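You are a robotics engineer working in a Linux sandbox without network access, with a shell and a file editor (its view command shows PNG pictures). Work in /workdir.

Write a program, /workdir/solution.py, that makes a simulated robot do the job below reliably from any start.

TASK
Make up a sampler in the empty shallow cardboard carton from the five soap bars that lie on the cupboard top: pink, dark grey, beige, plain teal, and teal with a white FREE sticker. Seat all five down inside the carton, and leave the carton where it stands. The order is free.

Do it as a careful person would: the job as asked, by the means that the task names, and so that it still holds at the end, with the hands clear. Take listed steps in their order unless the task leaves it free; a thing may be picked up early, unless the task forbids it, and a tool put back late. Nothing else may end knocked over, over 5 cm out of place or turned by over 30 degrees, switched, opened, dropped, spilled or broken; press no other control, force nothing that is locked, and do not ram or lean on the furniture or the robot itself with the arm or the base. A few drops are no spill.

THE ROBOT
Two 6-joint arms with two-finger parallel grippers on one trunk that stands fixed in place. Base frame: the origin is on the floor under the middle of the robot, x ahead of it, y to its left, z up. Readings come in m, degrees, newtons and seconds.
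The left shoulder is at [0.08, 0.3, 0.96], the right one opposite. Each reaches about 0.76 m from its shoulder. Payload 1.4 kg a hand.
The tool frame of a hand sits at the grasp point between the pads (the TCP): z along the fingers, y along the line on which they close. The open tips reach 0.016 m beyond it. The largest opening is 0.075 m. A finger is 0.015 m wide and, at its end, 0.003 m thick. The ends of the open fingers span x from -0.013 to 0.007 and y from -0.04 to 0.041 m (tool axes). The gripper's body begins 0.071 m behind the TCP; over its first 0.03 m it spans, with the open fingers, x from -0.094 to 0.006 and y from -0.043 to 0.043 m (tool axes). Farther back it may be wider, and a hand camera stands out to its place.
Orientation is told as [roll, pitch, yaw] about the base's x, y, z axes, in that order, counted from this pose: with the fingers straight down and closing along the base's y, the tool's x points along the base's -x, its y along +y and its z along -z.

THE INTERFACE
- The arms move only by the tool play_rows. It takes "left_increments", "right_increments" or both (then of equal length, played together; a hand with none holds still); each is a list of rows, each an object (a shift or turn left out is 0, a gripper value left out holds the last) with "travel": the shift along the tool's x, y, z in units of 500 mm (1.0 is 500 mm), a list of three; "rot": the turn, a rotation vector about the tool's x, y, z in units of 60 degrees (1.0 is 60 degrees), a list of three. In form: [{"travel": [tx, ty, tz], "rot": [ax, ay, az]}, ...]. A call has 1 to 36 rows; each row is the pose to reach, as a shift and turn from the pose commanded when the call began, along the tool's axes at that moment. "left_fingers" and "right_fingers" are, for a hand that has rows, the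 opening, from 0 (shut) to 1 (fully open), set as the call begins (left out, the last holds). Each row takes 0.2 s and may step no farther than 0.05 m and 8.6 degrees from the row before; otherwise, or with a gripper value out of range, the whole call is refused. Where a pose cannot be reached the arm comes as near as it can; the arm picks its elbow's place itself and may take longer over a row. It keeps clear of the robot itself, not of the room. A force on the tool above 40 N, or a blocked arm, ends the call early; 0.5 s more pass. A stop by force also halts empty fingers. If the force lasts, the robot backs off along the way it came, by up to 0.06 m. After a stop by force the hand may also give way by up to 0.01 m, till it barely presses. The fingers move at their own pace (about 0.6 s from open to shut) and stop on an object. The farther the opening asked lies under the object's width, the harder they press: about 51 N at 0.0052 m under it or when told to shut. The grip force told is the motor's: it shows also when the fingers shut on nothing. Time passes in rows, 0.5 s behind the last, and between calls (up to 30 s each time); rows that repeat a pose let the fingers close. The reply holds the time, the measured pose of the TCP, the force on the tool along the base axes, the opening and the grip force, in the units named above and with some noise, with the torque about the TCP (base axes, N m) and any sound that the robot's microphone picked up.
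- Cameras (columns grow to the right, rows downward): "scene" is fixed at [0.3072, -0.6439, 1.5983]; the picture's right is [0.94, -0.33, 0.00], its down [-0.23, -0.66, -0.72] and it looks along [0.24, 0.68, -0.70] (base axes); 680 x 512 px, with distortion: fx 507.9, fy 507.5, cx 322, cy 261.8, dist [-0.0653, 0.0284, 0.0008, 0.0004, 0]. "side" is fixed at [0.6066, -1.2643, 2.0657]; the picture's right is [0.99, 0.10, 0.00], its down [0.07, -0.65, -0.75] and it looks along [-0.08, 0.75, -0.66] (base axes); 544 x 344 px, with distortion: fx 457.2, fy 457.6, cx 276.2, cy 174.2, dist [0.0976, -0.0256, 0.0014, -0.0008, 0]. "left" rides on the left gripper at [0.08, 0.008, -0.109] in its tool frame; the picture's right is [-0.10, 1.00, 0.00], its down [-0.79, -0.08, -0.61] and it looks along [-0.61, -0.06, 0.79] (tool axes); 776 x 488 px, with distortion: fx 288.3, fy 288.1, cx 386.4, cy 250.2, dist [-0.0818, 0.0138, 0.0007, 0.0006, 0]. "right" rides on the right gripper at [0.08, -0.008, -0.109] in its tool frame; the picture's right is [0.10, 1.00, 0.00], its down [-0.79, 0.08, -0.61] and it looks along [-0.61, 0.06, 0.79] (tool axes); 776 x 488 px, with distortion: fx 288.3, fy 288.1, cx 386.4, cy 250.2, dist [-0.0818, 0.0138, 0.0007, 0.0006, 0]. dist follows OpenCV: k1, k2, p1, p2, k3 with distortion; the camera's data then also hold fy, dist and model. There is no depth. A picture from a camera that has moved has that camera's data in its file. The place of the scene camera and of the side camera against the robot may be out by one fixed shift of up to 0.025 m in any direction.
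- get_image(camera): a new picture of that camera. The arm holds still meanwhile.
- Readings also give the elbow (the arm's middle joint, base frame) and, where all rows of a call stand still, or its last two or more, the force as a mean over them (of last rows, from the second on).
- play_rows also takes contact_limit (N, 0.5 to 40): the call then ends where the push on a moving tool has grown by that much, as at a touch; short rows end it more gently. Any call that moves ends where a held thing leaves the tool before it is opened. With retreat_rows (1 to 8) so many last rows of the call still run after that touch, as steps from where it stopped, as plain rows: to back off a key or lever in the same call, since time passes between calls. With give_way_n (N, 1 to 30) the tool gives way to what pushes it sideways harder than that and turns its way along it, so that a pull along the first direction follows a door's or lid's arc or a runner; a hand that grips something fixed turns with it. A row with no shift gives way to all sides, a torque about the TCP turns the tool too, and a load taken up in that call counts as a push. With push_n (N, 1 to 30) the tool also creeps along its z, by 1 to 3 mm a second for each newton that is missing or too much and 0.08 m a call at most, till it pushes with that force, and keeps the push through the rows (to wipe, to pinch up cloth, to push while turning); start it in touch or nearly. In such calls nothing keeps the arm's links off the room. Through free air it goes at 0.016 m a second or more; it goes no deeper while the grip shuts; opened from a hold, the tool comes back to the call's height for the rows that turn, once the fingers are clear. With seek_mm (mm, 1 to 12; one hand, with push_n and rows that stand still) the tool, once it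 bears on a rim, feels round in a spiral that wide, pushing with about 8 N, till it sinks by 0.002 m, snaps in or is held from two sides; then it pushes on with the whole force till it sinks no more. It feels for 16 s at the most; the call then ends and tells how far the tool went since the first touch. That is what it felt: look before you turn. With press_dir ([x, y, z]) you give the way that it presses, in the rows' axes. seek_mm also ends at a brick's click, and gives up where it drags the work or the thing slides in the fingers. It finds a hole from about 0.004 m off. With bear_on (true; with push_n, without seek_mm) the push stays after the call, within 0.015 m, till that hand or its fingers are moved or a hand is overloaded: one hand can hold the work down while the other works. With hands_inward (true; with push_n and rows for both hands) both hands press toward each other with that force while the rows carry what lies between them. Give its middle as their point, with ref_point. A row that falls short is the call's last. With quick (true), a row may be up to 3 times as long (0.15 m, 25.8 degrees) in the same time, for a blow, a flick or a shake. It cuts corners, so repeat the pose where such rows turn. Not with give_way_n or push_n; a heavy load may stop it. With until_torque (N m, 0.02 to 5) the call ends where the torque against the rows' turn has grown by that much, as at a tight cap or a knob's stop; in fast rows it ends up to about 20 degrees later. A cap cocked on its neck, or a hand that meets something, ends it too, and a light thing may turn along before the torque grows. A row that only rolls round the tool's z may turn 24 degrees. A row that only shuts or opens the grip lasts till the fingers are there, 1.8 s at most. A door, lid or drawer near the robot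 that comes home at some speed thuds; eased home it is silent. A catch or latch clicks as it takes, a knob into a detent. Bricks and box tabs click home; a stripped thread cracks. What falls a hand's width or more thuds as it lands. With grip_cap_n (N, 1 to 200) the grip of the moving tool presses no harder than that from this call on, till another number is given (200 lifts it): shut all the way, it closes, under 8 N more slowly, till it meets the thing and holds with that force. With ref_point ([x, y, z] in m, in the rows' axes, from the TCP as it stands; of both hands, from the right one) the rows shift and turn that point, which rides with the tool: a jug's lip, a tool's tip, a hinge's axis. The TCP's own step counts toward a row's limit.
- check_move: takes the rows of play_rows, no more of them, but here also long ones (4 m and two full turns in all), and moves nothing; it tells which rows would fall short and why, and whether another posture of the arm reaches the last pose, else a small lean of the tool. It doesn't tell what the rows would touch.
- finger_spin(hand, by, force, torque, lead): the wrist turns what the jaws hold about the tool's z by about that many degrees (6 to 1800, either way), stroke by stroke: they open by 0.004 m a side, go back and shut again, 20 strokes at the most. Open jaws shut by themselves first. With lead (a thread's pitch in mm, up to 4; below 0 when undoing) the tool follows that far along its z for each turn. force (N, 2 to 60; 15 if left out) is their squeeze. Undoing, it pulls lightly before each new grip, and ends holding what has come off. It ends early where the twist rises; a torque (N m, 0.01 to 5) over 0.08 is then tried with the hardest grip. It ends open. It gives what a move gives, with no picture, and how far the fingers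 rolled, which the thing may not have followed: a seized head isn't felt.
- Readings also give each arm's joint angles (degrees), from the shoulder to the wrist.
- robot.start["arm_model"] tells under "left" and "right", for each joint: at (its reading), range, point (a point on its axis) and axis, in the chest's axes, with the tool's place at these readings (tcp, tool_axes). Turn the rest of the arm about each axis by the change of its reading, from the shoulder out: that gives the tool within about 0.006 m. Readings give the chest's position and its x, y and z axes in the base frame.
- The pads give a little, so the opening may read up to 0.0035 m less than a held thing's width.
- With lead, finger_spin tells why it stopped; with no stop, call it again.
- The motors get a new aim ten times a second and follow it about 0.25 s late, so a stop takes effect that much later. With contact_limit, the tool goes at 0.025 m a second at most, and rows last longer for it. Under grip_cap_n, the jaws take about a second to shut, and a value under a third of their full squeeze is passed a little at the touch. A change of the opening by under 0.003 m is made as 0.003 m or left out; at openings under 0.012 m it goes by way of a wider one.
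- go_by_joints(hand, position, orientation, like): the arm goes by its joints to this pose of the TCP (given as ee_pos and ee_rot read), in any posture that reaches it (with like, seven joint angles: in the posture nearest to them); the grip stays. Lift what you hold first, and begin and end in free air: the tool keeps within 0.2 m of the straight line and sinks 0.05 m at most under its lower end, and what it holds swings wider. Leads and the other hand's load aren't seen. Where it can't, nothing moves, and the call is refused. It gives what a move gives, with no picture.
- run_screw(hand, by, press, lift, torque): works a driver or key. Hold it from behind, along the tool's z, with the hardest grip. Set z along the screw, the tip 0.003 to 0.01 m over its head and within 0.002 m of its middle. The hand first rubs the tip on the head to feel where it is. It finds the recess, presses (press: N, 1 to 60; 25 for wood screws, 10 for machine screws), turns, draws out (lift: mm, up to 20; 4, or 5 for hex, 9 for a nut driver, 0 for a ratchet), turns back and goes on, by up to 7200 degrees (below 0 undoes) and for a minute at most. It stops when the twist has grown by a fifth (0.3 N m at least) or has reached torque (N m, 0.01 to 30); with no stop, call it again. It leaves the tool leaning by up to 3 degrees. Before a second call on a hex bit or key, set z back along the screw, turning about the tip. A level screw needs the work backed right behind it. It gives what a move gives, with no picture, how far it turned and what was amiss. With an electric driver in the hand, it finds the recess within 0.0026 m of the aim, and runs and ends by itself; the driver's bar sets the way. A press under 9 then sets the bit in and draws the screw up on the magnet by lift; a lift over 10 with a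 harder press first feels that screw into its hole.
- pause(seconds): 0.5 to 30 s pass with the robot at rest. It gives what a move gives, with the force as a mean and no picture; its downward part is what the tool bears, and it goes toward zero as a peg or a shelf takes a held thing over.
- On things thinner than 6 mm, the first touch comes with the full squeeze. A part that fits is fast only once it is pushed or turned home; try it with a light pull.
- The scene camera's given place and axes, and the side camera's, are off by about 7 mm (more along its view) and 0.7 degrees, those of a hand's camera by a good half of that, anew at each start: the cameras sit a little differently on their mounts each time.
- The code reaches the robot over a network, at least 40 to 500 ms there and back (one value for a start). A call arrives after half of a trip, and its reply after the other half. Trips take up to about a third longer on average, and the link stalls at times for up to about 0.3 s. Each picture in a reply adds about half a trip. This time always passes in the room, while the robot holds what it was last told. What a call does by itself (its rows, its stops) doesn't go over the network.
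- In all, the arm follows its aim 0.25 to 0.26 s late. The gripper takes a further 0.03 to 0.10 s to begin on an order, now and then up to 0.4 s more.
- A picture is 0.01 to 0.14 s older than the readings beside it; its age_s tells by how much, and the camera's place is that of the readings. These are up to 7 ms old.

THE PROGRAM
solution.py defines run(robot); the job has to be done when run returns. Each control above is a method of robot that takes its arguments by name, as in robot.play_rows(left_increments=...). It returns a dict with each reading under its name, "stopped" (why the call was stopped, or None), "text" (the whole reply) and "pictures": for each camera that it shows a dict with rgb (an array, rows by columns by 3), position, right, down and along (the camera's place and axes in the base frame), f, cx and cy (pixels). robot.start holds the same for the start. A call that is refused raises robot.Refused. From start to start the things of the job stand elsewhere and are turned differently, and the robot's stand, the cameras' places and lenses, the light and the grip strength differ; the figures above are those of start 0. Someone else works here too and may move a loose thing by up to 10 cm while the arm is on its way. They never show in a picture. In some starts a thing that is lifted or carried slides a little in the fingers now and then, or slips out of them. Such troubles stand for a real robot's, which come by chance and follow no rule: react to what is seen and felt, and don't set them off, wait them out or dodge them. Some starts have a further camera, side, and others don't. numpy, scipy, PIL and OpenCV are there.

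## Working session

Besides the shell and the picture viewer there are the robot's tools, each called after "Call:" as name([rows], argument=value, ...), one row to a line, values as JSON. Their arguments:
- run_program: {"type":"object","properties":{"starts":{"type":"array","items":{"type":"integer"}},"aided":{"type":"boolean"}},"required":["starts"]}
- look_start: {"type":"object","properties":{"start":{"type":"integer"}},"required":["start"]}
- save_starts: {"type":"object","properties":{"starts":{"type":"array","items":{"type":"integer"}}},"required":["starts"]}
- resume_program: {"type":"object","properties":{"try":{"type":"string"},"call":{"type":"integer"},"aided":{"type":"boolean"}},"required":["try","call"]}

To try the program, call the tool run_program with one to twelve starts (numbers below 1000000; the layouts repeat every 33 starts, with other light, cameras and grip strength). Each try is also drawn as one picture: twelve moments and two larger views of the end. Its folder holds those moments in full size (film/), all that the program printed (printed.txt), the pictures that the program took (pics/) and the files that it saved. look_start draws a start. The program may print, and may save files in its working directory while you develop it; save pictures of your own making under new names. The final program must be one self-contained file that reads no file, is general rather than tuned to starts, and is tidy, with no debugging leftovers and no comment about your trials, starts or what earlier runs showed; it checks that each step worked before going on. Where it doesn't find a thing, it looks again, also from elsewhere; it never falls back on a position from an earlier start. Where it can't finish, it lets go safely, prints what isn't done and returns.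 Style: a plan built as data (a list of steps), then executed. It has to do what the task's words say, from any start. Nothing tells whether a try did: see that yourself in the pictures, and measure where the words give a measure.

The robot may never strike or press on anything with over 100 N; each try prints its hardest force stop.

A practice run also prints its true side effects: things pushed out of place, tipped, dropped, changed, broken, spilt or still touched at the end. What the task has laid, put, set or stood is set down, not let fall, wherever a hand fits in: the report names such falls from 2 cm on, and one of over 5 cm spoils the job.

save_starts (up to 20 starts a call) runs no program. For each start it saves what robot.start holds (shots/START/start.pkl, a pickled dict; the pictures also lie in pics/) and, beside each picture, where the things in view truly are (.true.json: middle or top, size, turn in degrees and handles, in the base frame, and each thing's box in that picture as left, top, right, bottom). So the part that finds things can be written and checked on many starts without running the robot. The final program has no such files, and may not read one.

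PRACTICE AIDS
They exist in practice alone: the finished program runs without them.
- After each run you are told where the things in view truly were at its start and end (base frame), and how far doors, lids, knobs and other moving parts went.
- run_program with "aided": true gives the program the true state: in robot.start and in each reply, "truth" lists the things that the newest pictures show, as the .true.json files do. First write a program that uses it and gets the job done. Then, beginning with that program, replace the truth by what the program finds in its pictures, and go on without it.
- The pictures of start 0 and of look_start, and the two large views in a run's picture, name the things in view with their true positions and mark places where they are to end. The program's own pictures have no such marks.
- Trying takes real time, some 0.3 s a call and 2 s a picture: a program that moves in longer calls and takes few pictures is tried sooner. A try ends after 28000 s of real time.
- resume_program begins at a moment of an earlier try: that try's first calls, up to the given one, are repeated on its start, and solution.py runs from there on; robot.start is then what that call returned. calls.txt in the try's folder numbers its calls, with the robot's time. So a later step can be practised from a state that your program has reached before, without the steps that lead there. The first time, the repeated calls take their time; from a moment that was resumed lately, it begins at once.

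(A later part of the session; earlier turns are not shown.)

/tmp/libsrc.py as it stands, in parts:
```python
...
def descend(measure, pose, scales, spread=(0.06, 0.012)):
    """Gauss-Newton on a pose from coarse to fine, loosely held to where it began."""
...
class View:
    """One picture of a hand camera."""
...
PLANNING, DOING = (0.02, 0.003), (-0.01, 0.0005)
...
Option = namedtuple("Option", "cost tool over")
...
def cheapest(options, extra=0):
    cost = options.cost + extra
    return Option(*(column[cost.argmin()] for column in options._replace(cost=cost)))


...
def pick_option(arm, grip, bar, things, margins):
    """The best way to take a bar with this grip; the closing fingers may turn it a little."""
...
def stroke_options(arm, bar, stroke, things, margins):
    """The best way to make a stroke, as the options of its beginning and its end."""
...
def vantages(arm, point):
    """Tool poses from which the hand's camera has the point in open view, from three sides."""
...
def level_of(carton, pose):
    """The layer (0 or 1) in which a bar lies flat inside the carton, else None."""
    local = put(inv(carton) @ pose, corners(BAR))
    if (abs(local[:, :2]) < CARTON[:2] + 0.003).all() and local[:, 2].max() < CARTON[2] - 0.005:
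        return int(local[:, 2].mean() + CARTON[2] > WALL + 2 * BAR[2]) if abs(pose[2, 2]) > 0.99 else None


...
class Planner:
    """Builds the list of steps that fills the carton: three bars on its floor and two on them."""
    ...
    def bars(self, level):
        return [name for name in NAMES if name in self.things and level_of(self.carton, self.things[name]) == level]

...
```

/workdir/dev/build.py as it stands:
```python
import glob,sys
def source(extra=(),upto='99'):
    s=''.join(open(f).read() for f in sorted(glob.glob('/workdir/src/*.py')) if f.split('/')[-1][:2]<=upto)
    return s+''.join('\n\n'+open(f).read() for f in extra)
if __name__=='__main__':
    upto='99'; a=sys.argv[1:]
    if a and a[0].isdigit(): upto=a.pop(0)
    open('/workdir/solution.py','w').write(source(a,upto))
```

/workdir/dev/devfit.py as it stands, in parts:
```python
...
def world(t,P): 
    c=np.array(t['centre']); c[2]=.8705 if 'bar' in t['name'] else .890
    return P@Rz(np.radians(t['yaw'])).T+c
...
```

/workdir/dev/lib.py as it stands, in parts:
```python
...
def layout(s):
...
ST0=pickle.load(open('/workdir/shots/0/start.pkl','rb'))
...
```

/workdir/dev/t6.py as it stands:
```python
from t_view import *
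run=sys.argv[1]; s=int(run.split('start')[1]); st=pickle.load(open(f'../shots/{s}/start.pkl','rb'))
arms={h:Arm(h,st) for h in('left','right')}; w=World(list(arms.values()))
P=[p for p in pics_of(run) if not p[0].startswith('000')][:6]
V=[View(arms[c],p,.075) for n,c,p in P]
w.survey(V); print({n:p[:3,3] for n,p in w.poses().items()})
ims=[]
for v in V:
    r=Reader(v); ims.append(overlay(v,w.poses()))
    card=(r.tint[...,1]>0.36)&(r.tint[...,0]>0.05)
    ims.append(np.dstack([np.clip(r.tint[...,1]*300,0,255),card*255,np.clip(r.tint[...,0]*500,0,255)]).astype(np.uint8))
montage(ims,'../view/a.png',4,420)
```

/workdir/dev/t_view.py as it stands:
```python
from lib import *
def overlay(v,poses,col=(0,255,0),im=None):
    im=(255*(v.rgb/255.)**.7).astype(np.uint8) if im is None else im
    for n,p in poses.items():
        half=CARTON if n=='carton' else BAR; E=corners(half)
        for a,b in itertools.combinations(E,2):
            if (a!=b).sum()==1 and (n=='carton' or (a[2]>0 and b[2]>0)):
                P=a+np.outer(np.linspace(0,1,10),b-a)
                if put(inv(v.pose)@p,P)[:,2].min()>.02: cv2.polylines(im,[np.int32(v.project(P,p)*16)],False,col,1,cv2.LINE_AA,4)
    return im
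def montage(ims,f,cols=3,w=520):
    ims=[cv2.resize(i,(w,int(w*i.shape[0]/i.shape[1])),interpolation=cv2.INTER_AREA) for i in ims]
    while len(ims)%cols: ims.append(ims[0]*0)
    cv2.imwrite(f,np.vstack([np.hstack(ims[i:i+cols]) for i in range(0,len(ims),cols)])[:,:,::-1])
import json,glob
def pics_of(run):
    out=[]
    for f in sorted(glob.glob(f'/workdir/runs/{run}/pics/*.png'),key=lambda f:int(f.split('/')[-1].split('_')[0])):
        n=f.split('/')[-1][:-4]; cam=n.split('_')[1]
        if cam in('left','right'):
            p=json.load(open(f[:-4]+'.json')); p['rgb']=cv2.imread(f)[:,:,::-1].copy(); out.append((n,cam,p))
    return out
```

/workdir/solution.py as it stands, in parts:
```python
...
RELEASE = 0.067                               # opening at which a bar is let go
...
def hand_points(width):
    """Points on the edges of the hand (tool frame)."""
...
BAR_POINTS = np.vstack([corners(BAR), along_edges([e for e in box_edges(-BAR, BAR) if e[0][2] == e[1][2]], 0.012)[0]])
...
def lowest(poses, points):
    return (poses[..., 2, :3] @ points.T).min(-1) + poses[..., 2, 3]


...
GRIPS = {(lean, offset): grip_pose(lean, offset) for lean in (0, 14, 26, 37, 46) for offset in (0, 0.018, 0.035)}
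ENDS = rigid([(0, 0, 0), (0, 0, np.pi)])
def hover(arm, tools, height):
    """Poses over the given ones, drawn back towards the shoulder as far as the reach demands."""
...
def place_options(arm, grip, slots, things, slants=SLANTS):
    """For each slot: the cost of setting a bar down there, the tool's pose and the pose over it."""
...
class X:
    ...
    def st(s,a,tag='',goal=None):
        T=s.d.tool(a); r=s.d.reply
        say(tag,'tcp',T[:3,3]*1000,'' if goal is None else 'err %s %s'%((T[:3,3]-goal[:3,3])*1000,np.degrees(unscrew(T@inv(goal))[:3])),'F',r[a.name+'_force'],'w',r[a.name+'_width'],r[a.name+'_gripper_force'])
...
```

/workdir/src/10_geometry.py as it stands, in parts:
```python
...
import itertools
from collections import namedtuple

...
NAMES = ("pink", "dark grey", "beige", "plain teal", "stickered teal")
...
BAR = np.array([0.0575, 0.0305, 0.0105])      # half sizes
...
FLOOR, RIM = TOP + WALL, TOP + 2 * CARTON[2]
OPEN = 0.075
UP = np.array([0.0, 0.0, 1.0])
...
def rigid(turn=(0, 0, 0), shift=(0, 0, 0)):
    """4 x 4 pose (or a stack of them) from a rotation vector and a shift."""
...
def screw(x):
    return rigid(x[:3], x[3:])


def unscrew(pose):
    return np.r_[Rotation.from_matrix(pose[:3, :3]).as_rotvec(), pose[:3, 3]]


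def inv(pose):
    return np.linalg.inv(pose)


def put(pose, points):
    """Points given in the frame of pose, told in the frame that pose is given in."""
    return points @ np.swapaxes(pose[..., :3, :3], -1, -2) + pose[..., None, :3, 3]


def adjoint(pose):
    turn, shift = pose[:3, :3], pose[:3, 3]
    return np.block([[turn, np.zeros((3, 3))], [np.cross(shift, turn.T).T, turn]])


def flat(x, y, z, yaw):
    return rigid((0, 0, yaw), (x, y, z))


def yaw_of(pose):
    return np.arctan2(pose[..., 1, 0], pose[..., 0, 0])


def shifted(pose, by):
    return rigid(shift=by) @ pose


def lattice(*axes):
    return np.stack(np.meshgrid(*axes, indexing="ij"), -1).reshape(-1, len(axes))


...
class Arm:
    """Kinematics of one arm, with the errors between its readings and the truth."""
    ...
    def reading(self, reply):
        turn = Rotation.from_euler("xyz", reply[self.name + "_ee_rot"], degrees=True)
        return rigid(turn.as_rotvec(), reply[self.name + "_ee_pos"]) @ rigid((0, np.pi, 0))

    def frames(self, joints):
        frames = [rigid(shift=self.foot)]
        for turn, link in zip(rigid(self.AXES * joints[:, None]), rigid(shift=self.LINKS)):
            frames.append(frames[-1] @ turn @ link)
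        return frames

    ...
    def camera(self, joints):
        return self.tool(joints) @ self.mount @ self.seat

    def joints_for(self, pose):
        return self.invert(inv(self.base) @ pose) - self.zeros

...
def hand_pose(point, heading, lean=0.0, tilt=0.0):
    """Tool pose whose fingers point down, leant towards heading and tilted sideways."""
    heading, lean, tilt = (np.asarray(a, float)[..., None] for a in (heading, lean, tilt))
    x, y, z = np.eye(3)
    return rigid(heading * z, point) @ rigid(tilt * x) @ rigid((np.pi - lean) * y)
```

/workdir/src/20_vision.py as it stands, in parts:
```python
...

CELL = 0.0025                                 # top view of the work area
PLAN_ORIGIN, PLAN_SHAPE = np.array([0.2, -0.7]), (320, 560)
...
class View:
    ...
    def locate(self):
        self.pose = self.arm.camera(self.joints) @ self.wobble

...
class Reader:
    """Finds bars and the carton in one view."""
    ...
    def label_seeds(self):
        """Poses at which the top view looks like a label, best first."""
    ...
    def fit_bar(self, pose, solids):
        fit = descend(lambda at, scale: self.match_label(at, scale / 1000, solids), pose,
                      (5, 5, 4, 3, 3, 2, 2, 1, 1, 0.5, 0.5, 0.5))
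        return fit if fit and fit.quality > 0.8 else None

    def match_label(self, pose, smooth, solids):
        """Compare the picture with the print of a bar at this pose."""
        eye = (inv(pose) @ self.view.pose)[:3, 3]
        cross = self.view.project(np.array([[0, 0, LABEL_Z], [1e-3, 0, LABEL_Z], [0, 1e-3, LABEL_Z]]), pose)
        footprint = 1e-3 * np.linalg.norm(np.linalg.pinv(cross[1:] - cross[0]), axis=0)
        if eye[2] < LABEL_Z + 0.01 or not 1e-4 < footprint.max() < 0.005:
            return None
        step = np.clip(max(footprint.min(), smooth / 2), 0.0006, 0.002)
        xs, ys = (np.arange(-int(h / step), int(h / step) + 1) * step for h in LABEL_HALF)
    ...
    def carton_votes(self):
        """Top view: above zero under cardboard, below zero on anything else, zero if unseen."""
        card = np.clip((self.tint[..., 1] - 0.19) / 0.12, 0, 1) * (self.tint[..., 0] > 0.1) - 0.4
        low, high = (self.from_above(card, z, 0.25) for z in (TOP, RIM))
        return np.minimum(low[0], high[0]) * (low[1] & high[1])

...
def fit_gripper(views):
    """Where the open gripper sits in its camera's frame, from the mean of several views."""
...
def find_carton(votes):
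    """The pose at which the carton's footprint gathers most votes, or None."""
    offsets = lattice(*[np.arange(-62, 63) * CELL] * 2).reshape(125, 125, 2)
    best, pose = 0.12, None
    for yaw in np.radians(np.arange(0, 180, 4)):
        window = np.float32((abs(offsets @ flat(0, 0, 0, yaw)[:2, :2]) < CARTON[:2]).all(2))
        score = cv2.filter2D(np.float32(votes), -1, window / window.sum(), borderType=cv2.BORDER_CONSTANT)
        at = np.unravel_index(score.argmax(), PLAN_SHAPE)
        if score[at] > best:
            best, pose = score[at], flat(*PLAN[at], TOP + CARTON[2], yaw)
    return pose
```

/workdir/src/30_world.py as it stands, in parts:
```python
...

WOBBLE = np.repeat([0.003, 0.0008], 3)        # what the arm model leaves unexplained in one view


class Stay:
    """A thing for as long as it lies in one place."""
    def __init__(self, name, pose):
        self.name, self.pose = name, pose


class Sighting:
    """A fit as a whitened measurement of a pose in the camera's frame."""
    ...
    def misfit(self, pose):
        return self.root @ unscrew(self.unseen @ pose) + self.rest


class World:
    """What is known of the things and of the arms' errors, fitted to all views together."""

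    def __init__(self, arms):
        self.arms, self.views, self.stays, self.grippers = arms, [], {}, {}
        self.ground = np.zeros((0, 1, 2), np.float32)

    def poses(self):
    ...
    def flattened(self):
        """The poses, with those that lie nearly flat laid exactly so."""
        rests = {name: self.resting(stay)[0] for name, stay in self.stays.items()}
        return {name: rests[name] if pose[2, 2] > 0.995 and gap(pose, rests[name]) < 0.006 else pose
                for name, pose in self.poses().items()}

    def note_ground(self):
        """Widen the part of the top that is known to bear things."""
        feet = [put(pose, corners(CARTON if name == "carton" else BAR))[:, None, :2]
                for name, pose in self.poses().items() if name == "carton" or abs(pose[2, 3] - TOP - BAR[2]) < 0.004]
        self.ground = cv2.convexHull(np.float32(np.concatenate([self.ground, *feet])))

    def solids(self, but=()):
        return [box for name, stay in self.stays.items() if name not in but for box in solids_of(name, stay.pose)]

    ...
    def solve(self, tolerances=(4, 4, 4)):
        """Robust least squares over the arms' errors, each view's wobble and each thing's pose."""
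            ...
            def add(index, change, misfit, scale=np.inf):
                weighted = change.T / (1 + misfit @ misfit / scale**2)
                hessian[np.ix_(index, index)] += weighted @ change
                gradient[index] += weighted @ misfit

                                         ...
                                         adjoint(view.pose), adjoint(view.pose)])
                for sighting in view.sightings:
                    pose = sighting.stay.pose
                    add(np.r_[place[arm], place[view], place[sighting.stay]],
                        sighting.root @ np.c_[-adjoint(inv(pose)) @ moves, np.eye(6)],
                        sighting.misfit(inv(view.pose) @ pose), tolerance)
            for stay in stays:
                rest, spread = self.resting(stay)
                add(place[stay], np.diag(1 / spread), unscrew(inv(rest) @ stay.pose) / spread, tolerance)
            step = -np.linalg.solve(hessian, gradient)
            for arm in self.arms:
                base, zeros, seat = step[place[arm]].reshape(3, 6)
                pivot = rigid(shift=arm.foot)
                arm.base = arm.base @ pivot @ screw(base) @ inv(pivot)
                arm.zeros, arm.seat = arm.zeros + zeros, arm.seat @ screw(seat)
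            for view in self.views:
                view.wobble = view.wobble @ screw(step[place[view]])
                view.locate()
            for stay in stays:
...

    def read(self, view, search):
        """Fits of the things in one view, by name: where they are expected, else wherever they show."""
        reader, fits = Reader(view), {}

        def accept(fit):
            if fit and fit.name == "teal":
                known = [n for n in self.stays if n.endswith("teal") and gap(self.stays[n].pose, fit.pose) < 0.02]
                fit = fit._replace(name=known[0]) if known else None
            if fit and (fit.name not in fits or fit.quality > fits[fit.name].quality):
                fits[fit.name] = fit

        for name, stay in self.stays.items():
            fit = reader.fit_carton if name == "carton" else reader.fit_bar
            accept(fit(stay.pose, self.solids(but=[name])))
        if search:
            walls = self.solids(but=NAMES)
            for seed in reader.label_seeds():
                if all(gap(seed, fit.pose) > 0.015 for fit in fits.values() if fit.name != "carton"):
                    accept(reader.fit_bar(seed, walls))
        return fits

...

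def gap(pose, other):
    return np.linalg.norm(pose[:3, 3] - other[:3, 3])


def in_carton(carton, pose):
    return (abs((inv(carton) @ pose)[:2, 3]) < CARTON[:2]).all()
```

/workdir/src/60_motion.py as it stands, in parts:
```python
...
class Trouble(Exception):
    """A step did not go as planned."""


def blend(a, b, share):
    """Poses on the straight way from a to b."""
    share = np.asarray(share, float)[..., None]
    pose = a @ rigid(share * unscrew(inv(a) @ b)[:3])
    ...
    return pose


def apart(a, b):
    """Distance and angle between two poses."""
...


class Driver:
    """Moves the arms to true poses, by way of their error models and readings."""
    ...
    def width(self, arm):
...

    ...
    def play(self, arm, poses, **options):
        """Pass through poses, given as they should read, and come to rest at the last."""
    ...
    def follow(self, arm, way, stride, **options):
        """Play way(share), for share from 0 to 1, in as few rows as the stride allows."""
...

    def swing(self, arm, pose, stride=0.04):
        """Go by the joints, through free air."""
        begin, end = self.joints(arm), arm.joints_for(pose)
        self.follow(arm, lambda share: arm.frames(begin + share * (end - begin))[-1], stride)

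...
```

```bash
cd /workdir; python3 - <<'E'
p='src/20_vision.py'; s=open(p).read()
s=s.replace("""        card = np.clip((self.tint[..., 1] - 0.19) / 0.12, 0, 1) * (self.tint[..., 0] > 0.1) - 0.4
""","""        red, yellow = np.moveaxis(self.tint, 2, 0)
        card = np.where((red > 0.1) & (yellow > 0), np.clip((yellow - 0.19) / 0.12, 0, 1) - 0.4, -0.1)
""").replace("best, pose = 0.12, None","best, pose = 0.02, None")
s=s.replace("""    def match_label(self""",'''    def fit_held(self, grip):
        """The tool in the frame of the bar that it holds, given what it was; None if that does not show."""
        tool = self.view.pose @ inv(self.view.arm.mount @ self.view.arm.seat)
        for slide in SLIDES:
            fit = self.fit_bar(tool @ inv(grip) @ slide, [])
            if fit:
                prior, off = np.diag(HOLD_SPREAD**-2), unscrew(grip @ inv(tool) @ fit.pose)
                step = np.linalg.solve(fit.hessian / 4 + prior, fit.gradient / 4 + prior @ off)
                return inv(fit.pose @ screw(-step)) @ tool
        return None

    def match_label(self''')
s=s.replace("""CELL = 0.0025 ""","""# How a held bar may shift between the pads (turn, shift in its own frame), and where to seek it then.
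HOLD_SPREAD = np.array([0.02, 0.1, 0.02, 0.01, 0.001, 0.004])
SLIDES = rigid([(0, turn, 0) for turn in (0, 0.2, -0.2, 0, 0, 0)],
               [(0, 0, 0)] * 3 + [(0.012, 0, 0), (-0.012, 0, 0), (0, 0, -0.01)])

CELL = 0.0025 """)
open(p,'w').write(s)

p='src/30_world.py'; s=open(p).read()
s=s.replace("""        self.name, self.pose = name, pose
""","""        self.name, self.pose, self.first, self.sighted = name, pose, pose, False
""")
s=s.replace("""WOBBLE = np.repeat([0.003, 0.0008], 3)        # what the arm model leaves unexplained in one view
""","""WOBBLE = np.repeat([0.003, 0.0008], 3)        # what the arm model leaves unexplained in one view
DOUBT = np.repeat([0.2, 0.03], 3)             # how wrong the first guess of a pose may be
""")
s=s.replace("""        return self.root @ unscrew(self.unseen @ pose) + self.rest
""",'''        return self.root @ unscrew(self.unseen @ pose) + self.rest

    def surprise(self, view):
        """By how many standard deviations this differs from what was known before."""
        pose = inv(view.pose) @ self.stay.pose
        slack = self.root @ np.c_[adjoint(inv(pose)) * 1.5 * WOBBLE, np.diag(np.repeat([0.015, 0.001], 3))]
        misfit = self.misfit(pose)
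        return np.sqrt(misfit @ np.linalg.solve(np.eye(6) + slack @ slack.T, misfit))
''')
s=s.replace("""                add(place[stay], np.diag(1 / spread), unscrew(inv(rest) @ stay.pose) / spread, tolerance)
""","""                add(place[stay], np.diag(1 / spread), unscrew(inv(rest) @ stay.pose) / spread, tolerance)
                add(place[stay], np.diag(1 / DOUBT), unscrew(inv(stay.first) @ stay.pose) / DOUBT)
""")
a=s.index("    def read(self"); b=s.index("def gap(")
s=s[:a]+'''    def read(self, reader, search, hiding=()):
        """Fits of the things in one view, by name: where they are expected, else wherever they show."""
        fits = {}

        def accept(fit):
            if fit and fit.name != "carton":
                there = [name for name, stay in self.stays.items()
                         if name != "carton" and gap(stay.pose, fit.pose) < 0.012 and (self.settled or fit.name in name)]
                fit = fit._replace(name=there[0]) if there else fit
            if fit and fit.name != "teal" and (fit.name not in fits or fit.quality > fits[fit.name].quality):
                fits[fit.name] = fit

        for name, stay in self.stays.items():
            fit = reader.fit_carton if name == "carton" else reader.fit_bar
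            accept(fit(stay.pose, self.solids(but=[name]) + list(hiding)))
        if search:
            walls = self.solids(but=NAMES)
            for seed in reader.label_seeds():
                if all(gap(seed, fit.pose) > 0.015 for fit in fits.values() if fit.name != "carton"):
                    accept(reader.fit_bar(seed, walls))
        return fits

    def record(self, view, fits):
        """Note the fits; a thing that shows where it was not expected begins a new stay."""
        view.sightings = []
        for name, fit in fits.items():
            sighting = Sighting(self.stays.get(name), inv(view.pose) @ fit.pose, fit)
            if not (sighting.stay and sighting.stay.sighted) or (self.settled and sighting.surprise(view) > 5):
                sighting.stay = self.stays[name] = Stay(name, fit.pose)
            sighting.stay.sighted = True
            view.sightings.append(sighting)

    def packed(self):
        """The bars in the carton, in its frame."""
        carton = self.poses().get("carton")
        return {name: inv(carton) @ pose for name, pose in self.poses().items()
                if name != "carton" and carton is not None and in_carton(carton, pose)}

    def observe(self, reader, search=False, hiding=()):
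        """Take in one more view; tells the names of the things that it shows."""
        fits, carton, packed = self.read(reader, search, hiding), self.stays["carton"], self.packed()
        self.views.append(reader.view)
        self.record(reader.view, fits)
        self.solve()
        if self.stays["carton"] is not carton:
            self.stays.update({name: Stay(name, self.stays["carton"].pose @ pose)
                               for name, pose in packed.items() if name not in fits})
        return set(fits)

    def seen_from(self, view):
        """The things as the view's arm has to take them just there, its unexplained error included."""
        error = view.arm.camera(view.joints) @ inv(view.pose)
        return {name: error @ pose for name, pose in self.flattened().items()}

    def survey(self, views):
        """Take in views of a still scene afresh, going over them again as the arms become better known."""
        before, packed = self.poses(), self.packed()
        self.stays = {name: Stay(name, pose) for name, pose in before.items()}
        self.views += [view for view in views if view not in self.views]
        for arm in self.arms:
            fit = arm not in self.grippers and fit_gripper([view for view in views if view.arm is arm])
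            if fit:
                self.grippers[arm] = Sighting(None, fit.pose, fit)
                arm.seat = inv(fit.pose @ arm.mount)
        self.settled = False
        for search in (True, True, False):
            for view in views:
                view.locate()
                self.record(view, self.read(Reader(view), search))
            self.solve((1000, 300, 100, 30, 10, 4, 4))
            sighted = Counter(s.stay for view in views for s in view.sightings)
            self.stays = {name: stay for name, stay in self.stays.items() if sighted[stay] > (name == "carton")}
            if search and "carton" not in self.stays:
                pose = find_carton(np.mean([Reader(view).carton_votes() for view in views], axis=0))
                if pose is not None:
                    turned = (pose[:3, 0] @ before.get("carton", pose)[:3, 0]) < 0
                    self.stays["carton"] = Stay("carton", pose @ rigid(turned * np.pi * UP))
        self.settled = True
        if "carton" in self.stays:
            for name, pose in packed.items():
                self.stays.setdefault(name, Stay(name, self.stays["carton"].pose @ pose))
            self.note_ground()


'''+s[b:]
s=s.replace("""        self.ground = np.zeros((0, 1, 2), np.float32)
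""","""        self.ground, self.settled = np.zeros((0, 1, 2), np.float32), False
""")
open(p,'w').write(s)
p='src/10_geometry.py'; s=open(p).read()
s=s.replace("from collections import namedtuple","from collections import Counter, namedtuple")
open(p,'w').write(s)

p='src/60_motion.py'; s=open(p).read()
s=s.replace('''    """A step did not go as planned."""
''','''    """A step went wrong, and the things may now lie anywhere."""


class Outdated(Trouble):
    """A step no longer fits the things as they have just been seen."""
''')
a=s.index("    def swing(self")
s=s[:a]+'''    def swing(self, arm, pose, points=None):
        """Go by the joints, in an arc that keeps the points (tool frame) well over the carton."""
        points = hand_points(OPEN) if points is None else points
        begin, end = self.joints(arm), arm.joints_for(pose)
        length = max(apart(self.tool(arm), pose) * np.array([1, 0.1]))

        def way(share):
            joints = begin + share * (end - begin)
            tool = arm.tool(joints)
            lack = max(RIM + 0.035 - lowest(tool, points), 0) * min(min(share, 1 - share) * length / 0.04, 1)
            joints[1] -= lack / np.linalg.norm(tool[:2, 3] - arm.foot[:2])
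            return arm.frames(joints)[-1]

        self.follow(arm, way, 0.035)

    def line(self, arm, pose, stride=0.015):
        begin, end = arm.reading(self.reply), arm.frames(arm.joints_for(pose))[-1]
        self.follow(arm, lambda share: blend(begin, end, share), stride)

    def settle(self, arm, pose, within=0.0015, tries=2):
        """Work off what the soft joints have left undone; tells how far off the tool remains."""
        for _ in range(tries):
            if np.all(np.less(apart(self.tool(arm), pose), (within, 7 * within))):
                break
            self.line(arm, pose)
        return gap(self.tool(arm), pose)

    def stages(self, arm, begin, end, shares):
        """Go along a line in stages, each of which makes up for what the last fell short."""
        for share in shares:
            self.line(arm, blend(begin, end, share))

    def fingers(self, arm, width, rows=4):
        share = float(np.clip(width / OPEN, 0, 1))
        self.play(arm, [arm.reading(self.reply)] * rows, **{arm.name + "_fingers": share})
        return self.width(arm)
'''
open(p,'w').write(s)
E
cat > src/70_job.py <<'E'


# --------------------------------------------------------------------------------------- job

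# Poses of the left hand (x, y, z, heading, lean); the right hand's are their mirror images.
PARK = (0.30, 0.40, 1.10, 10, 35)
SURVEY = ((0.42, 0.30, 1.06, 0, 25), (0.40, 0.33, 0.99, 25, 8), (0.46, 0.29, 1.00, -45, 25),
          (0.58, 0.24, 1.03, 0, 35), (0.50, 0.14, 1.02, 15, 35), (0.44, 0.14, 1.06, -35, 25))
SEARCH = ((0.36, 0.26, 1.04, 0, 5), (0.55, 0.36, 1.03, 10, 30), (0.62, 0.30, 1.02, -10, 42),
          (0.56, 0.08, 1.03, -25, 38), (0.42, 0.04, 1.03, -40, 12))
# Small departures from a planned place that may make setting down easier.
NUDGES = lattice(*[np.arange(-2, 3) * 0.003] * 2, np.radians([-3, 0, 3]))


def posture(arm, x, y, z, heading, lean):
    return hand_pose((x, y * arm.side, z), np.radians(heading) * arm.side, np.radians(lean))


def differ(a, b, distance, degrees):
    """Whether two poses of a bar or of the carton differ by more than that, either end foremost."""
    return not any(np.all(np.less(apart(a @ end, b), (distance, np.radians(degrees)))) for end in ENDS)


def feasible(option, what):
    if np.isinf(option.cost):
        raise Outdated(f"there is no way to {what}")
    return option


class Job:
    """Executes steps, and checks by sight and by feel that each has worked."""

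    def __init__(self, robot):
        self.drive = Driver(robot)
        self.world = World([Arm(name, robot.start) for name in ("left", "right")])
        self.things = {}                      # as last seen, and as the arm that saw them has to take them
        self.grip = None                      # the tool in the frame of the bar that is held
        self.out = set(self.world.arms)       # the arms that are not parked

    # Getting about

    def load(self):
        """The points that ride with the working hand."""
        hand = hand_points(OPEN)
        return hand if self.grip is None else np.vstack([hand, put(inv(self.grip), BAR_POINTS)])

    def rise(self, arm):
        """Lift the hand until it is clear of everything."""
        for _ in range(3):
            tool = self.drive.tool(arm)
            lack = RIM + 0.014 - lowest(tool, self.load())
            if lack > 0.004:
                self.drive.line(arm, hover(arm, tool[None], np.array([lack]), 0)[0][0])

    def go(self, arm, pose):
        for other in self.out - {arm}:
            self.park(other)
        self.out.add(arm)
        self.rise(arm)
        self.drive.swing(arm, pose, self.load())

    def park(self, arm):
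        self.rise(arm)
        self.drive.swing(arm, posture(arm, *PARK))
        self.out.discard(arm)

    def over(self, arm, option):
        """Come to rest over the place of an option."""
        if differ(self.drive.tool(arm), option.over, 0.025, 12):
            self.go(arm, option.over)
        self.drive.settle(arm, option.over, 0.003, 1)

    def down(self, arm, option, shares):
        self.drive.stages(arm, option.over, option.tool, shares)
        if self.drive.settle(arm, option.tool) > 0.008:
            raise Trouble(f"the {arm.name} hand did not get down to its place")

    def up(self, arm, option):
        self.drive.stages(arm, option.tool, option.over, (0.4, 1))
        self.rise(arm)

    # Looking

    def survey(self):
        """Look over the whole top with both hands, and from more places if something is missing."""
        views = []
        for tour in (SURVEY, SEARCH):
            for arm in self.world.arms:
                for pose in tour:
                    self.go(arm, posture(arm, *pose))
                    views.append(self.drive.view(arm))
            self.world.survey(views)
            if len(self.world.stays) > len(NAMES):
                break

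    def look(self, arm, search=False):
        """Take a picture from where the hand is; tells which things it shows."""
        reader, hiding = Reader(self.drive.view(arm)), []
        if self.grip is not None:
            grip = reader.fit_held(self.grip)
            self.grip = self.grip if grip is None else grip
            hiding = [(arm.tool(reader.view.joints) @ inv(self.grip), BAR + 0.003)]
        shown = self.world.observe(reader, search, hiding)
        self.things = self.world.seen_from(reader.view)
        return shown

    def find(self, arm, name, search=False):
        """See a thing from where the hand is, or else from elsewhere."""
        if name in self.look(arm, search):
            return
        for pose in list(vantages(arm, self.world.stays[name].pose[:3, 3])):
            self.go(arm, shifted(pose, max(RIM + 0.025 - lowest(pose, self.load()), 0) * UP))
            if name in self.look(arm, search=self.grip is None):
                return
        raise Trouble(f"the {name} is not where it was")

    def others(self, *names):
        return {name: pose for name, pose in self.things.items() if name not in names}

    # Steps

    def do(self, step):
        """Execute a step; tells whether the things now lie as the plan has foreseen."""
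        before = self.things = self.world.flattened()
        {"carry": self.carry, "shove": self.shove}[step.action](step)
        after = self.world.flattened()
        foreseen = {**before, step.name: after["carton"] @ step.goal}
        return not any(differ(after[name], pose, 0.004, 4) for name, pose in foreseen.items())

    def carry(self, step):
        origin = self.pick(step.arm, step.name, step.how)
        try:
            self.place(step.arm, step.name, lambda: self.things["carton"] @ step.goal)
        except Trouble:
            if self.holds(step.arm):
                self.place(step.arm, step.name, lambda: origin)
            raise

    def holds(self, arm):
        return self.grip is not None and abs(self.drive.width(arm) - 2 * BAR[1]) < 0.005

    def pick(self, arm, name, grip):
        """Take a bar and lift it; tells where it lay."""
        def aim():
            return feasible(pick_option(arm, grip, self.things[name], self.others(name), DOING), f"take the {name} bar")

        self.over(arm, aim())
        for _ in range(3):
            self.find(arm, name, search=True)
            bar, option = self.things[name], aim()
            self.over(arm, option)
            self.drive.stages(arm, option.over, option.tool, (0.3, 0.5))
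            self.look(arm, search=True)
            if not differ(self.things[name], bar, 0.008, 6):
                break
            self.rise(arm)
        else:
            raise Trouble(f"the {name} bar keeps moving")
        change = min(self.things[name] @ ENDS @ inv(bar), key=lambda pose: abs(yaw_of(pose)))
        option, bar = Option(option.cost, change @ option.tool, change @ option.over), change @ bar
        self.down(arm, option, (0.55, 0.85, 1))
        self.drive.fingers(arm, 0)
        self.grip = gripped(inv(bar) @ self.drive.tool(arm))
        if not self.holds(arm):
            raise Trouble(f"the fingers did not close on the {name} bar")
        del self.world.stays[name], self.things[name]
        self.up(arm, option)
        return bar

    def place(self, arm, name, goal):
        """Set the held bar down at goal(), which is asked anew after each look."""
        def aim():
            slots = goal() @ rigid(np.outer(NUDGES[:, 2], UP), NUDGES * (1, 1, 0))
            departure = ((NUDGES / (0.005, 0.005, 0.07)) ** 2).sum(1)
            return feasible(cheapest(place_options(arm, self.grip, slots, self.things, DOING), departure),
                            f"set the {name} bar down")

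        self.over(arm, aim())
        for _ in range(3):
            if in_carton(self.things["carton"], goal()):
                self.find(arm, "carton")
            else:
                self.look(arm)
            slot, grip, option = goal(), self.grip, aim()
            self.over(arm, option)
            self.drive.stages(arm, option.over, option.tool, (0.15, 0.35))
            self.look(arm)
            if not self.holds(arm):
                raise Trouble(f"the {name} bar has slipped out")
            if not differ(goal(), slot, 0.005, 3) and not differ(inv(self.grip), inv(grip), 0.004, 4):
                break
            self.rise(arm)
        change = goal() @ inv(slot)
        option = Option(option.cost, change @ option.tool, change @ option.over)
        self.down(arm, option, (0.45, 0.7, 0.9, 1))
        bar = self.drive.tool(arm) @ inv(self.grip)
        self.drive.fingers(arm, RELEASE)
        self.grip = None
        self.world.stays[name] = Stay(name, flat(*bar[:2, 3], slot[2, 3], yaw_of(bar)))
        self.up(arm, option)
        self.drive.fingers(arm, OPEN, 1)
        self.find(arm, name)

    def shove(self, step):
        """Slide a bar with the shut fingers."""
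        def aim():
            row = self.world.packed() if in_carton(self.things["carton"], self.things[name]) else [name]
            begin, end = stroke_options(arm, self.things[name], stroke, self.others(*row), DOING)
            return feasible(begin, f"shove the {name} bar"), end

        arm, name, stroke = step.arm, step.name, step.how
        bar = self.things[name]
        self.go(arm, next(vantages(arm, bar[:3, 3]), posture(arm, *SURVEY[3])))
        self.find(arm, name, search=True)
        if apart(self.things[name], bar) > (0.008,) or apart(self.things[name], bar)[1] > 0.1:
            raise Outdated(f"the {name} bar has moved")
        begin, end = aim()
        self.drive.fingers(arm, 0, 1)
        self.over(arm, begin)
        self.down(arm, begin, (0.3, 0.6, 0.85, 1))
        self.drive.stages(arm, begin.tool, end.tool, np.linspace(0, 1, 2 + int(gap(begin.tool, end.tool) / 0.025))[1:])
        self.drive.settle(arm, end.tool, 0.003, 1)
        self.up(arm, end)
        self.drive.fingers(arm, OPEN, 1)
        self.world.stays[name] = Stay(name, self.world.stays["carton"].pose @ step.goal)
        self.go(arm, next(vantages(arm, self.world.stays[name].pose[:3, 3]), posture(arm, *SURVEY[3])))
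        self.find(arm, name, search=True)

    def let_go(self):
        """Open the hands where they are, and take them out of the way."""
        for arm in list(self.out):
            holding, self.grip = self.drive.width(arm) > 0.01, None
            if holding:
                self.drive.fingers(arm, max(self.drive.width(arm), RELEASE))
            self.rise(arm)
            self.drive.fingers(arm, OPEN, 1)

    def undone(self):
        """The bars that are not known to lie seated in the carton."""
        poses = self.world.poses()
        return [name for name in NAMES
                if name not in poses or "carton" not in poses or level_of(poses["carton"], poses[name]) is None]


def gripped(tool):
    """The tool in the frame of a bar, once the closing fingers have centred and squared that."""
    tool = min(ENDS @ tool, key=lambda pose: -pose[1, 1])
    squared = rigid(np.cross(tool[:3, 1], (0, 1, 0))) @ tool
    squared[:3, 3] = tool[:3, 3] * (1, 0, 1)
    return squared


def run(robot):
    job, failures, lost = Job(robot), [], True
    for _ in range(40):
        step = None
        try:
            if lost:
                job.survey()
            plan = Planner(job.world, failures).plan() if "carton" in job.world.stays else []
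            if not plan and (lost or not job.undone()) or len(failures) > 12:
                break
            lost = not plan
            for step in plan:
                if not job.do(step):
                    break
        except Trouble as trouble:
            print(f"Planning anew: {trouble}.")
            failures += [step] if step else []
            lost = not isinstance(trouble, Outdated)
            job.let_go()
    for arm in list(job.out):
        job.park(arm)
    undone = job.undone()
    print(f"Not seated in the carton: {', '.join(undone)}." if undone else "All five bars are seated in the carton.")
E
cat > dev/logx.py <<'E'
import time,pickle
np.set_printoptions(precision=1,suppress=True,linewidth=220)
LOG=open('log.txt','w'); T0=time.time(); NCALL=[0]
def say(*a): print(*a,file=LOG,flush=True)
def sh(n): return 't' if n=='plain teal' else n[0]
def pp(p): return '(%.0f,%.0f,%.0f|%.0f%s)'%(*(p[:3,3]*1000),np.degrees(yaw_of(p)),'' if p[2,2]>.999 else ' tilt%.0f'%np.degrees(np.arccos(p[2,2])))
GN=[(l,o) for l in (0,14,26,37,46) for o in (0,18,35)]
def show(st):
    g=st.goal; how=GN[[x is st.how for x in GRIPS].index(True)] if st.action=='carry' else ((st.how.spot[:2]*1000).astype(int).tolist(),(st.how.travel[:2]*1000).astype(int).tolist())
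    lev=level_of(np.eye(4),g)
    return f"{st.action[0]}:{st.name[:3]}:{st.arm.name[0].upper()}{how}>{'T' if lev is None else lev}({g[0,3]*1000:.0f},{g[1,3]*1000:.0f},{np.degrees(yaw_of(g))%180:.0f})".replace(' ','')
def wrap(cls,name):
    def deco(f):
        orig=getattr(cls,name); setattr(cls,name,lambda s,*a,**k:f(orig,s,*a,**k))
    return deco
class Spy:
    def __init__(s,r): s.r=r; s.start=r.start; s.Refused=r.Refused
    def play_rows(s,**k): NCALL[0]+=1; return s.r.play_rows(**k)
    def get_image(s,**k):
        NCALL[0]+=1; r=s.r.get_image(**k); s.truth=r.get('truth'); return r
@wrap(Planner,'plan')
def _(o,s):
    t=time.time(); pickle.dump(s.things,open('things%d.pkl'%NCALL[0],'wb')); p=o(s); say('PLAN #%d %.0fs'%(NCALL[0],time.time()-t),' '.join(map(show,p)),'LEFT' if s.bars(None) else ''); return p
@wrap(World,'survey')
def _(o,s,V):
    t=time.time(); o(s,V); say('SURVEY #%d %.0fs'%(NCALL[0],time.time()-t),' '.join(''.join(sh(x.stay.name) for x in v.sightings) or '-' for v in V),' '.join(sh(n)+pp(p) for n,p in s.poses().items()))
@wrap(World,'record')
def _(o,s,v,fits):
    if s.settled:
        s.note=' '.join(sh(n)+('%.1f'%Sighting(s.stays[n],inv(v.pose)@f.pose,f).surprise(v) if n in s.stays else '+')+('' if n in s.stays and s.stays[n].sighted else 'n') for n,f in fits.items())
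    o(s,v,fits)
@wrap(Reader,'fit_held')
def _(o,s,g):
    r=o(s,g); d=None if r is None else unscrew(g@inv(r)); Reader.note=' held None' if r is None else ' held %s %s'%(np.degrees(d[:3]),d[3:]*1000); return r
@wrap(Job,'look')
def _(o,s,arm,search=False):
    Reader.note=''; r=o(s,arm,search); v=s.world.views[-1]
    say('  look #%d'%NCALL[0],s.world.note,'wob %.1f'%np.linalg.norm(unscrew(v.wobble)/WOBBLE)+Reader.note); return r
@wrap(Job,'do')
def _(o,s,st):
    say('STEP #%d t=%.0f'%(NCALL[0],time.time()-T0),show(st))
    try: r=o(s,st)
    except Trouble as e: say('  TROUBLE #%d'%NCALL[0],type(e).__name__,e); raise
    P=s.world.poses(); say('  done',r,pp(inv(P['carton'])@P[st.name]),'carton',pp(P['carton'])); return r
@wrap(Job,'down')
def _(o,s,arm,opt,shares):
    s.drive.errs=[]
    try: o(s,arm,opt,shares)
    finally: say('  down #%d cost %.1f lean %.0f slack %.2f'%(NCALL[0],opt.cost,np.degrees(np.arccos(-opt.tool[2,2])),arm.slack(opt.tool)),' '.join(s.drive.errs),'F',np.array(s.drive.reply[arm.name+'_force']))
@wrap(Job,'up')
def _(o,s,arm,opt):
    pre=s.drive.errs[-3:]; s.drive.errs=[]; w=s.drive.width(arm)
    try: o(s,arm,opt)
    finally: say('  up w %.4f'%w,' '.join(s.drive.errs))
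Driver.errs=[]
@wrap(Driver,'line')
def _(o,s,arm,pose,*a):
    o(s,arm,pose,*a); e=(s.tool(arm)[:3,3]-pose[:3,3])*1000; s.errs=s.errs+['%.0f,%.0f,%.0f'%tuple(np.round(e)+0)]
_run=run
def run(robot):
    try: _run(Spy(robot))
    except Exception:
        import traceback; say(traceback.format_exc()); raise
    say('END #%d t=%.0f'%(NCALL[0],time.time()-T0))
E
cd dev; python3 build.py logx.py; python3 t6.py 007_start14 2>&1 | tail -3; python3 -m pyflakes ../solution.py | head
```

```text
    view, arm = views[0], views[0].arm
                ~~~~~^^^
IndexError: list index out of range
python3.13: No module named pyflakes
```

Call:
run_program(starts=[2])

```text
start 2: the program ran to its end; ended at 412 s after 190 calls; force stops 0; side effects: none; picture: runs/008_start2/film.png
truly, at the start (base frame, m): soap bar middle [0.443, 0.165, 0.87], turned 160.0 degrees; soap carton middle [0.45, -0.04, 0.891], turned -90.0 degrees; soap bar middle [0.485, -0.386, 0.87], turned -95.0 degrees; soap bar middle [0.438, 0.267, 0.87], turned 3.0 degrees; soap bar middle [0.672, 0.14, 0.87], turned 59.0 degrees; stickered soap bar middle [0.389, -0.237, 0.87], turned 166.0 degrees; right cupboard door middle [0.331, -0.474, 0.67], turned to 0.0 degrees (shut 0.0, open 108.0); left cupboard door middle [0.331, 0.074, 0.67], turned to 0.0 degrees (shut 0.0, open 108.0); kitchen scale middle [0.5, -0.56, 0.869], turned -90.0 degrees; kitchen scale tare button middle [0.414, -0.615, 0.879], slid to -0.0 (shut 0.0, open 0.002); rubber stamp middle [0.702, -0.4, 0.899], turned -90.0 degrees
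truly, at the end (base frame, m): soap bar middle [0.459, -0.041, 0.874], turned -180.0 degrees; soap carton middle [0.45, -0.04, 0.891], turned -90.0 degrees; soap bar middle [0.445, -0.124, 0.874], turned 0.0 degrees; soap bar middle [0.443, 0.044, 0.874], turned 0.0 degrees; soap bar middle [0.672, 0.14, 0.87], turned 59.0 degrees; stickered soap bar middle [0.389, -0.237, 0.87], turned 166.0 degrees; kitchen scale tare button middle [0.414, -0.615, 0.879], slid to -0.0 (shut 0.0, open 0.002); kitchen scale middle [0.5, -0.56, 0.869], turned -90.0 degrees; right cupboard door middle [0.331, -0.474, 0.67], turned to 0.0 degrees (shut 0.0, open 108.0)
truly, parts that move: right cupboard door turns from 0 (shut) to 108 (open) degrees: 0 at the start, 0 to 0 on the way, 0 at the end; left cupboard door turns from 0 (shut) to 108 (open) degrees: 0 at the start, 0 to 0 on the way, 0 at the end; kitchen scale tare button slides from 0 (shut) to 2 (open) mm: -0 at the start, -0 to -0 on the way, -0 at the end
Not seated in the carton: plain teal, stickered teal.
```

```bash
cd /workdir; cat runs/008_start2/log.txt | cut -c1-260
```

```text
SURVEY #28 16s bpc bpc bpc - bc pdc dc dc d - dc bp b(437,272,871|3) p(443,170,870|160) d(489,-381,871|-94) c(452,-36,889|90)
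SURVEY #50 28s bpc bpc bpc - bc pdc dc dc dc - dc bp bpc - - dc dc bpd - - bpc bpc b(439,274,871|3) p(446,172,871|161) d(493,-379,871|-94) c(455,-34,889|90)
PLAN #50 6s c:dar:R(14,0)>0(-82,7,90) c:pin:L(37,0)>0(0,-7,90) c:bei:L(26,0)>0(82,7,90) 
STEP #50 t=109 c:dar:R(14,0)>0(-82,7,90)
  look #53 d2.7 wob 2.5
  look #57 d2.0 wob 1.9
  down #62 cost 0.0 lean 14 slack 0.33 1,-1,2 -1,0,0 1,-1,9 -1,0,-2 0,1,-1 F [-3.4  0.2  0.4]
  up w 0.0605 -3,0,-11 0,0,-2
  look #68 c1.7 wob 1.2 held [-0.3  1.  -0.4] [-0.8  0.1 -0.2]
  look #72 c1.7 wob 1.4 held [-0.1 -0.1 -0. ] [-0. -0. -0.]
  down #77 cost 0.6 lean 20 slack 0.38 0,0,1 1,0,1 0,0,3 1,1,4 0,0,1 F [-1.1 -2.4 -0.3]
  up w 0.0675 -2,-2,-8 1,2,9
  look #82 c0.6 d1.9n wob 1.0
  done True (-84,6,-14|-90) carton (453,-34,889|90)
STEP #82 t=152 c:pin:L(37,0)>0(0,-7,90)
  look #86 b0.9 p1.2 c2.1 d0.8 wob 0.9
  look #89 b0.5 p1.5 c1.0 wob 1.0
  down #92 cost 0.0 lean 37 slack 0.80 0,0,-1 -1,0,0 1,0,0 F [-0.2 -0.2  2.1]
  up w 0.0606 -8,3,-18 0,0,0
  look #98 c1.5 d1.3 wob 2.0 held None
  look #101 c1.2 d0.8 wob 1.5 held None
  down #106 cost 0.0 lean 37 slack 0.71 1,0,-4 -1,0,-1 1,-1,5 1,-2,8 0,0,0 F [0.6 0.6 0.5]
  up w 0.0666 0,0,-11 0,1,0
  look #111 c1.4 d1.4 wob 1.7
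  look #113 c0.8 d1.5 t+n p192.0n wob 1.5
  done True (-0,-9,-15|90) carton (453,-34,890|90)
STEP #113 t=185 c:bei:L(26,0)>0(82,7,90)
  look #115 b0.6 c0.9 wob 1.2
  look #119 b1.2 c0.7 wob 1.6
  down #122 cost 0.0 lean 26 slack 0.91 0,0,-1 1,0,1 1,0,-1 F [ 0.9 -0.5  2.7]
  up w 0.0606 -8,1,-14 -1,0,-2
  look #128 c1.3 d1.1 p1.6 wob 1.3 held [0.3 0.6 0.3] [ 1.5 -0.4 -1. ]
  look #132 c0.8 d1.2 p1.9 wob 1.2 held [0.1 0.1 0. ] [ 0.2 -0.1 -0.1]
  down #137 cost 0.6 lean 30 slack 0.48 1,0,3 1,0,0 2,-2,7 1,-1,2 -1,0,0 F [-0.8 -0.4 -0.1]
  up w 0.0666 -1,0,-5 0,0,0
  look #142 c0.9 d0.9 p1.7 b2.2n wob 1.3
  done True (84,8,-14|-90) carton (453,-34,890|90)
PLAN #142 4s  LEFT
SURVEY #167 17s cpb c cdp - c cdpb cdpb cdp cpb c c dpb c(455,-34,890|90) d(450,-118,875|0) p(463,-34,874|-180) b(446,49,874|0)
SURVEY #189 32s cpb c cdp - c cdpb cdpb cdp cpb c c dpb cdpb - - cdp cdpb cdpb - - cb cdpb c(454,-33,889|90) d(449,-118,875|1) p(463,-34,874|-180) b(446,50,874|0)
PLAN #189 0s  
END #190 t=339
```

View /workdir/runs/008_start2/film.png

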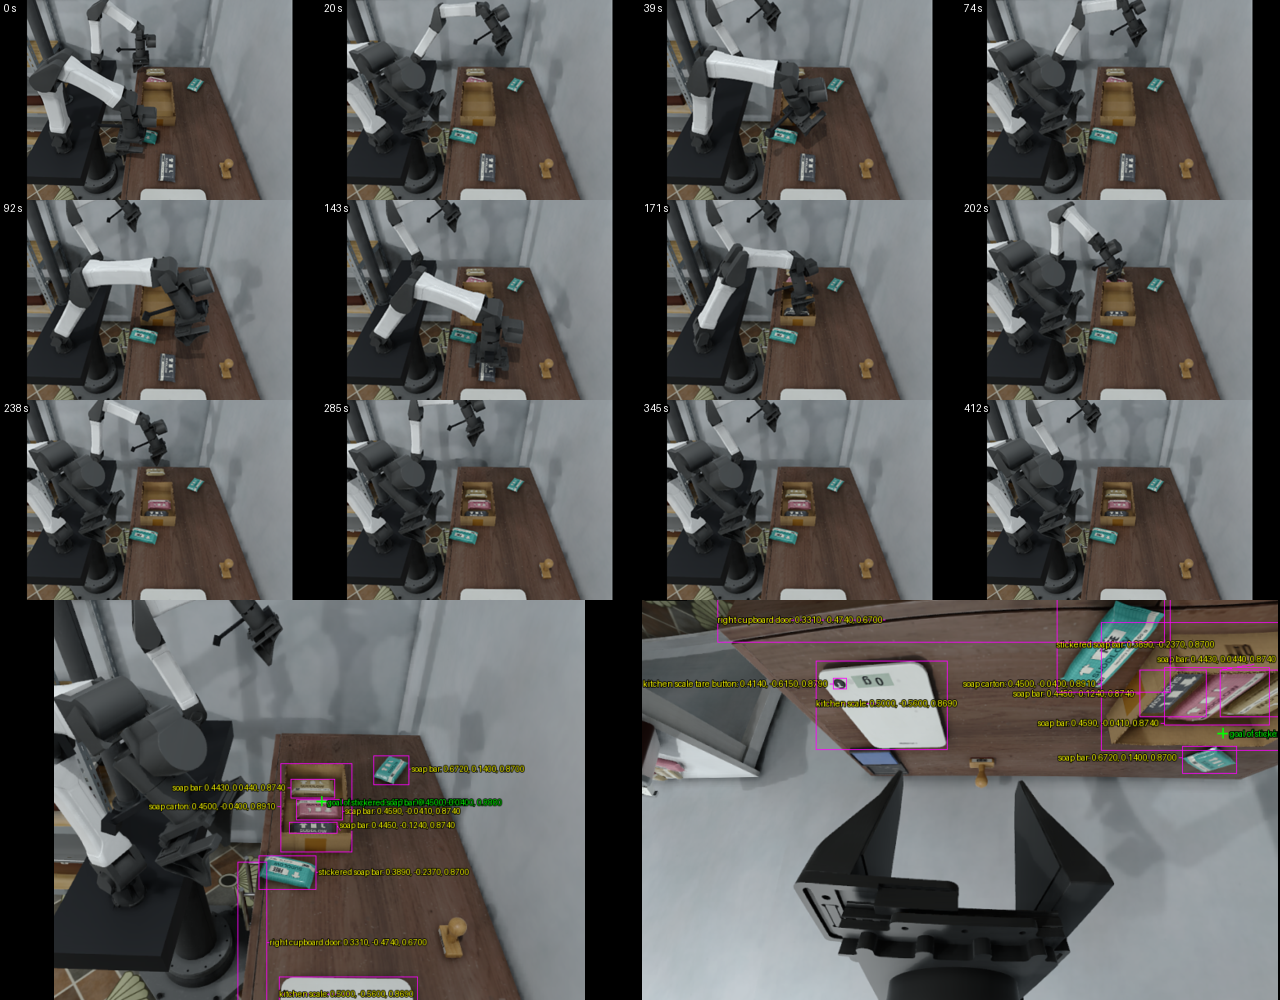

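```bash
cd /workdir/dev; cat > t6.py <<'E'
from t_view import *
def setup(run,n=12):
    s=int(run.split('start')[1]); A=pics_of(run); st=dict(ST0); 
    import os
    f=f'../shots/{s}/start.pkl'
    st=pickle.load(open(f,'rb'))
    arms={h:Arm(h,st) for h in('left','right')}; w=World(list(arms.values()))
    P=[p for p in A if not p[0].startswith('000')]
    V=[View(arms[c],p,.075) for n_,c,p in P[:n]]
    return w,arms,V,P
if __name__=='__main__':
    w,arms,V,P=setup(sys.argv[1]); w.survey(V); print({n:p[:3,3] for n,p in w.poses().items()})
    T=layout(int(sys.argv[1].split('start')[1]))
    for v in V:
        r=Reader(v); seeds=r.label_seeds(); o=[]
        for n in NAMES[3:]:
            sd=[x for x in seeds if gap(x,T[n])<.03]
            f=descend(lambda at,scale:r.match_label(at,scale/1000,[]),sd[0],(5,5,4,3,3,2,2,1,1,.5,.5,.5)) if sd else None
            o.append((len(sd),f and (round(f.quality,2),f.name)))
        print(o)
    montage([overlay(v,w.poses()) for v in V],'../view/a.png',4,420)
E
python3 t6.py 008_start2
```

```text
{'beige': array([0.44, 0.27, 0.87]), 'pink': array([0.44, 0.17, 0.87]), 'dark grey': array([ 0.49, -0.38,  0.87]), 'carton': array([ 0.45, -0.04,  0.89])}
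[(1, (np.float64(0.97), 'plain teal')), (0, None)]
[(2, (np.float64(0.97), 'plain teal')), (0, None)]
[(2, (np.float64(0.97), 'plain teal')), (0, None)]
[(3, (np.float64(0.97), 'plain teal')), (0, None)]
[(3, (np.float64(0.96), 'plain teal')), (0, None)]
[(2, (np.float64(0.97), 'plain teal')), (0, None)]
[(4, (np.float64(0.97), 'plain teal')), (1, None)]
[(0, None), (3, (np.float64(0.98), 'teal'))]
[(0, None), (3, (np.float64(0.96), 'stickered teal'))]
[(3, (np.float64(0.98), 'plain teal')), (0, None)]
[(3, (np.float64(0.97), 'plain teal')), (0, None)]
[(3, (np.float64(0.97), 'plain teal')), (0, None)]
```

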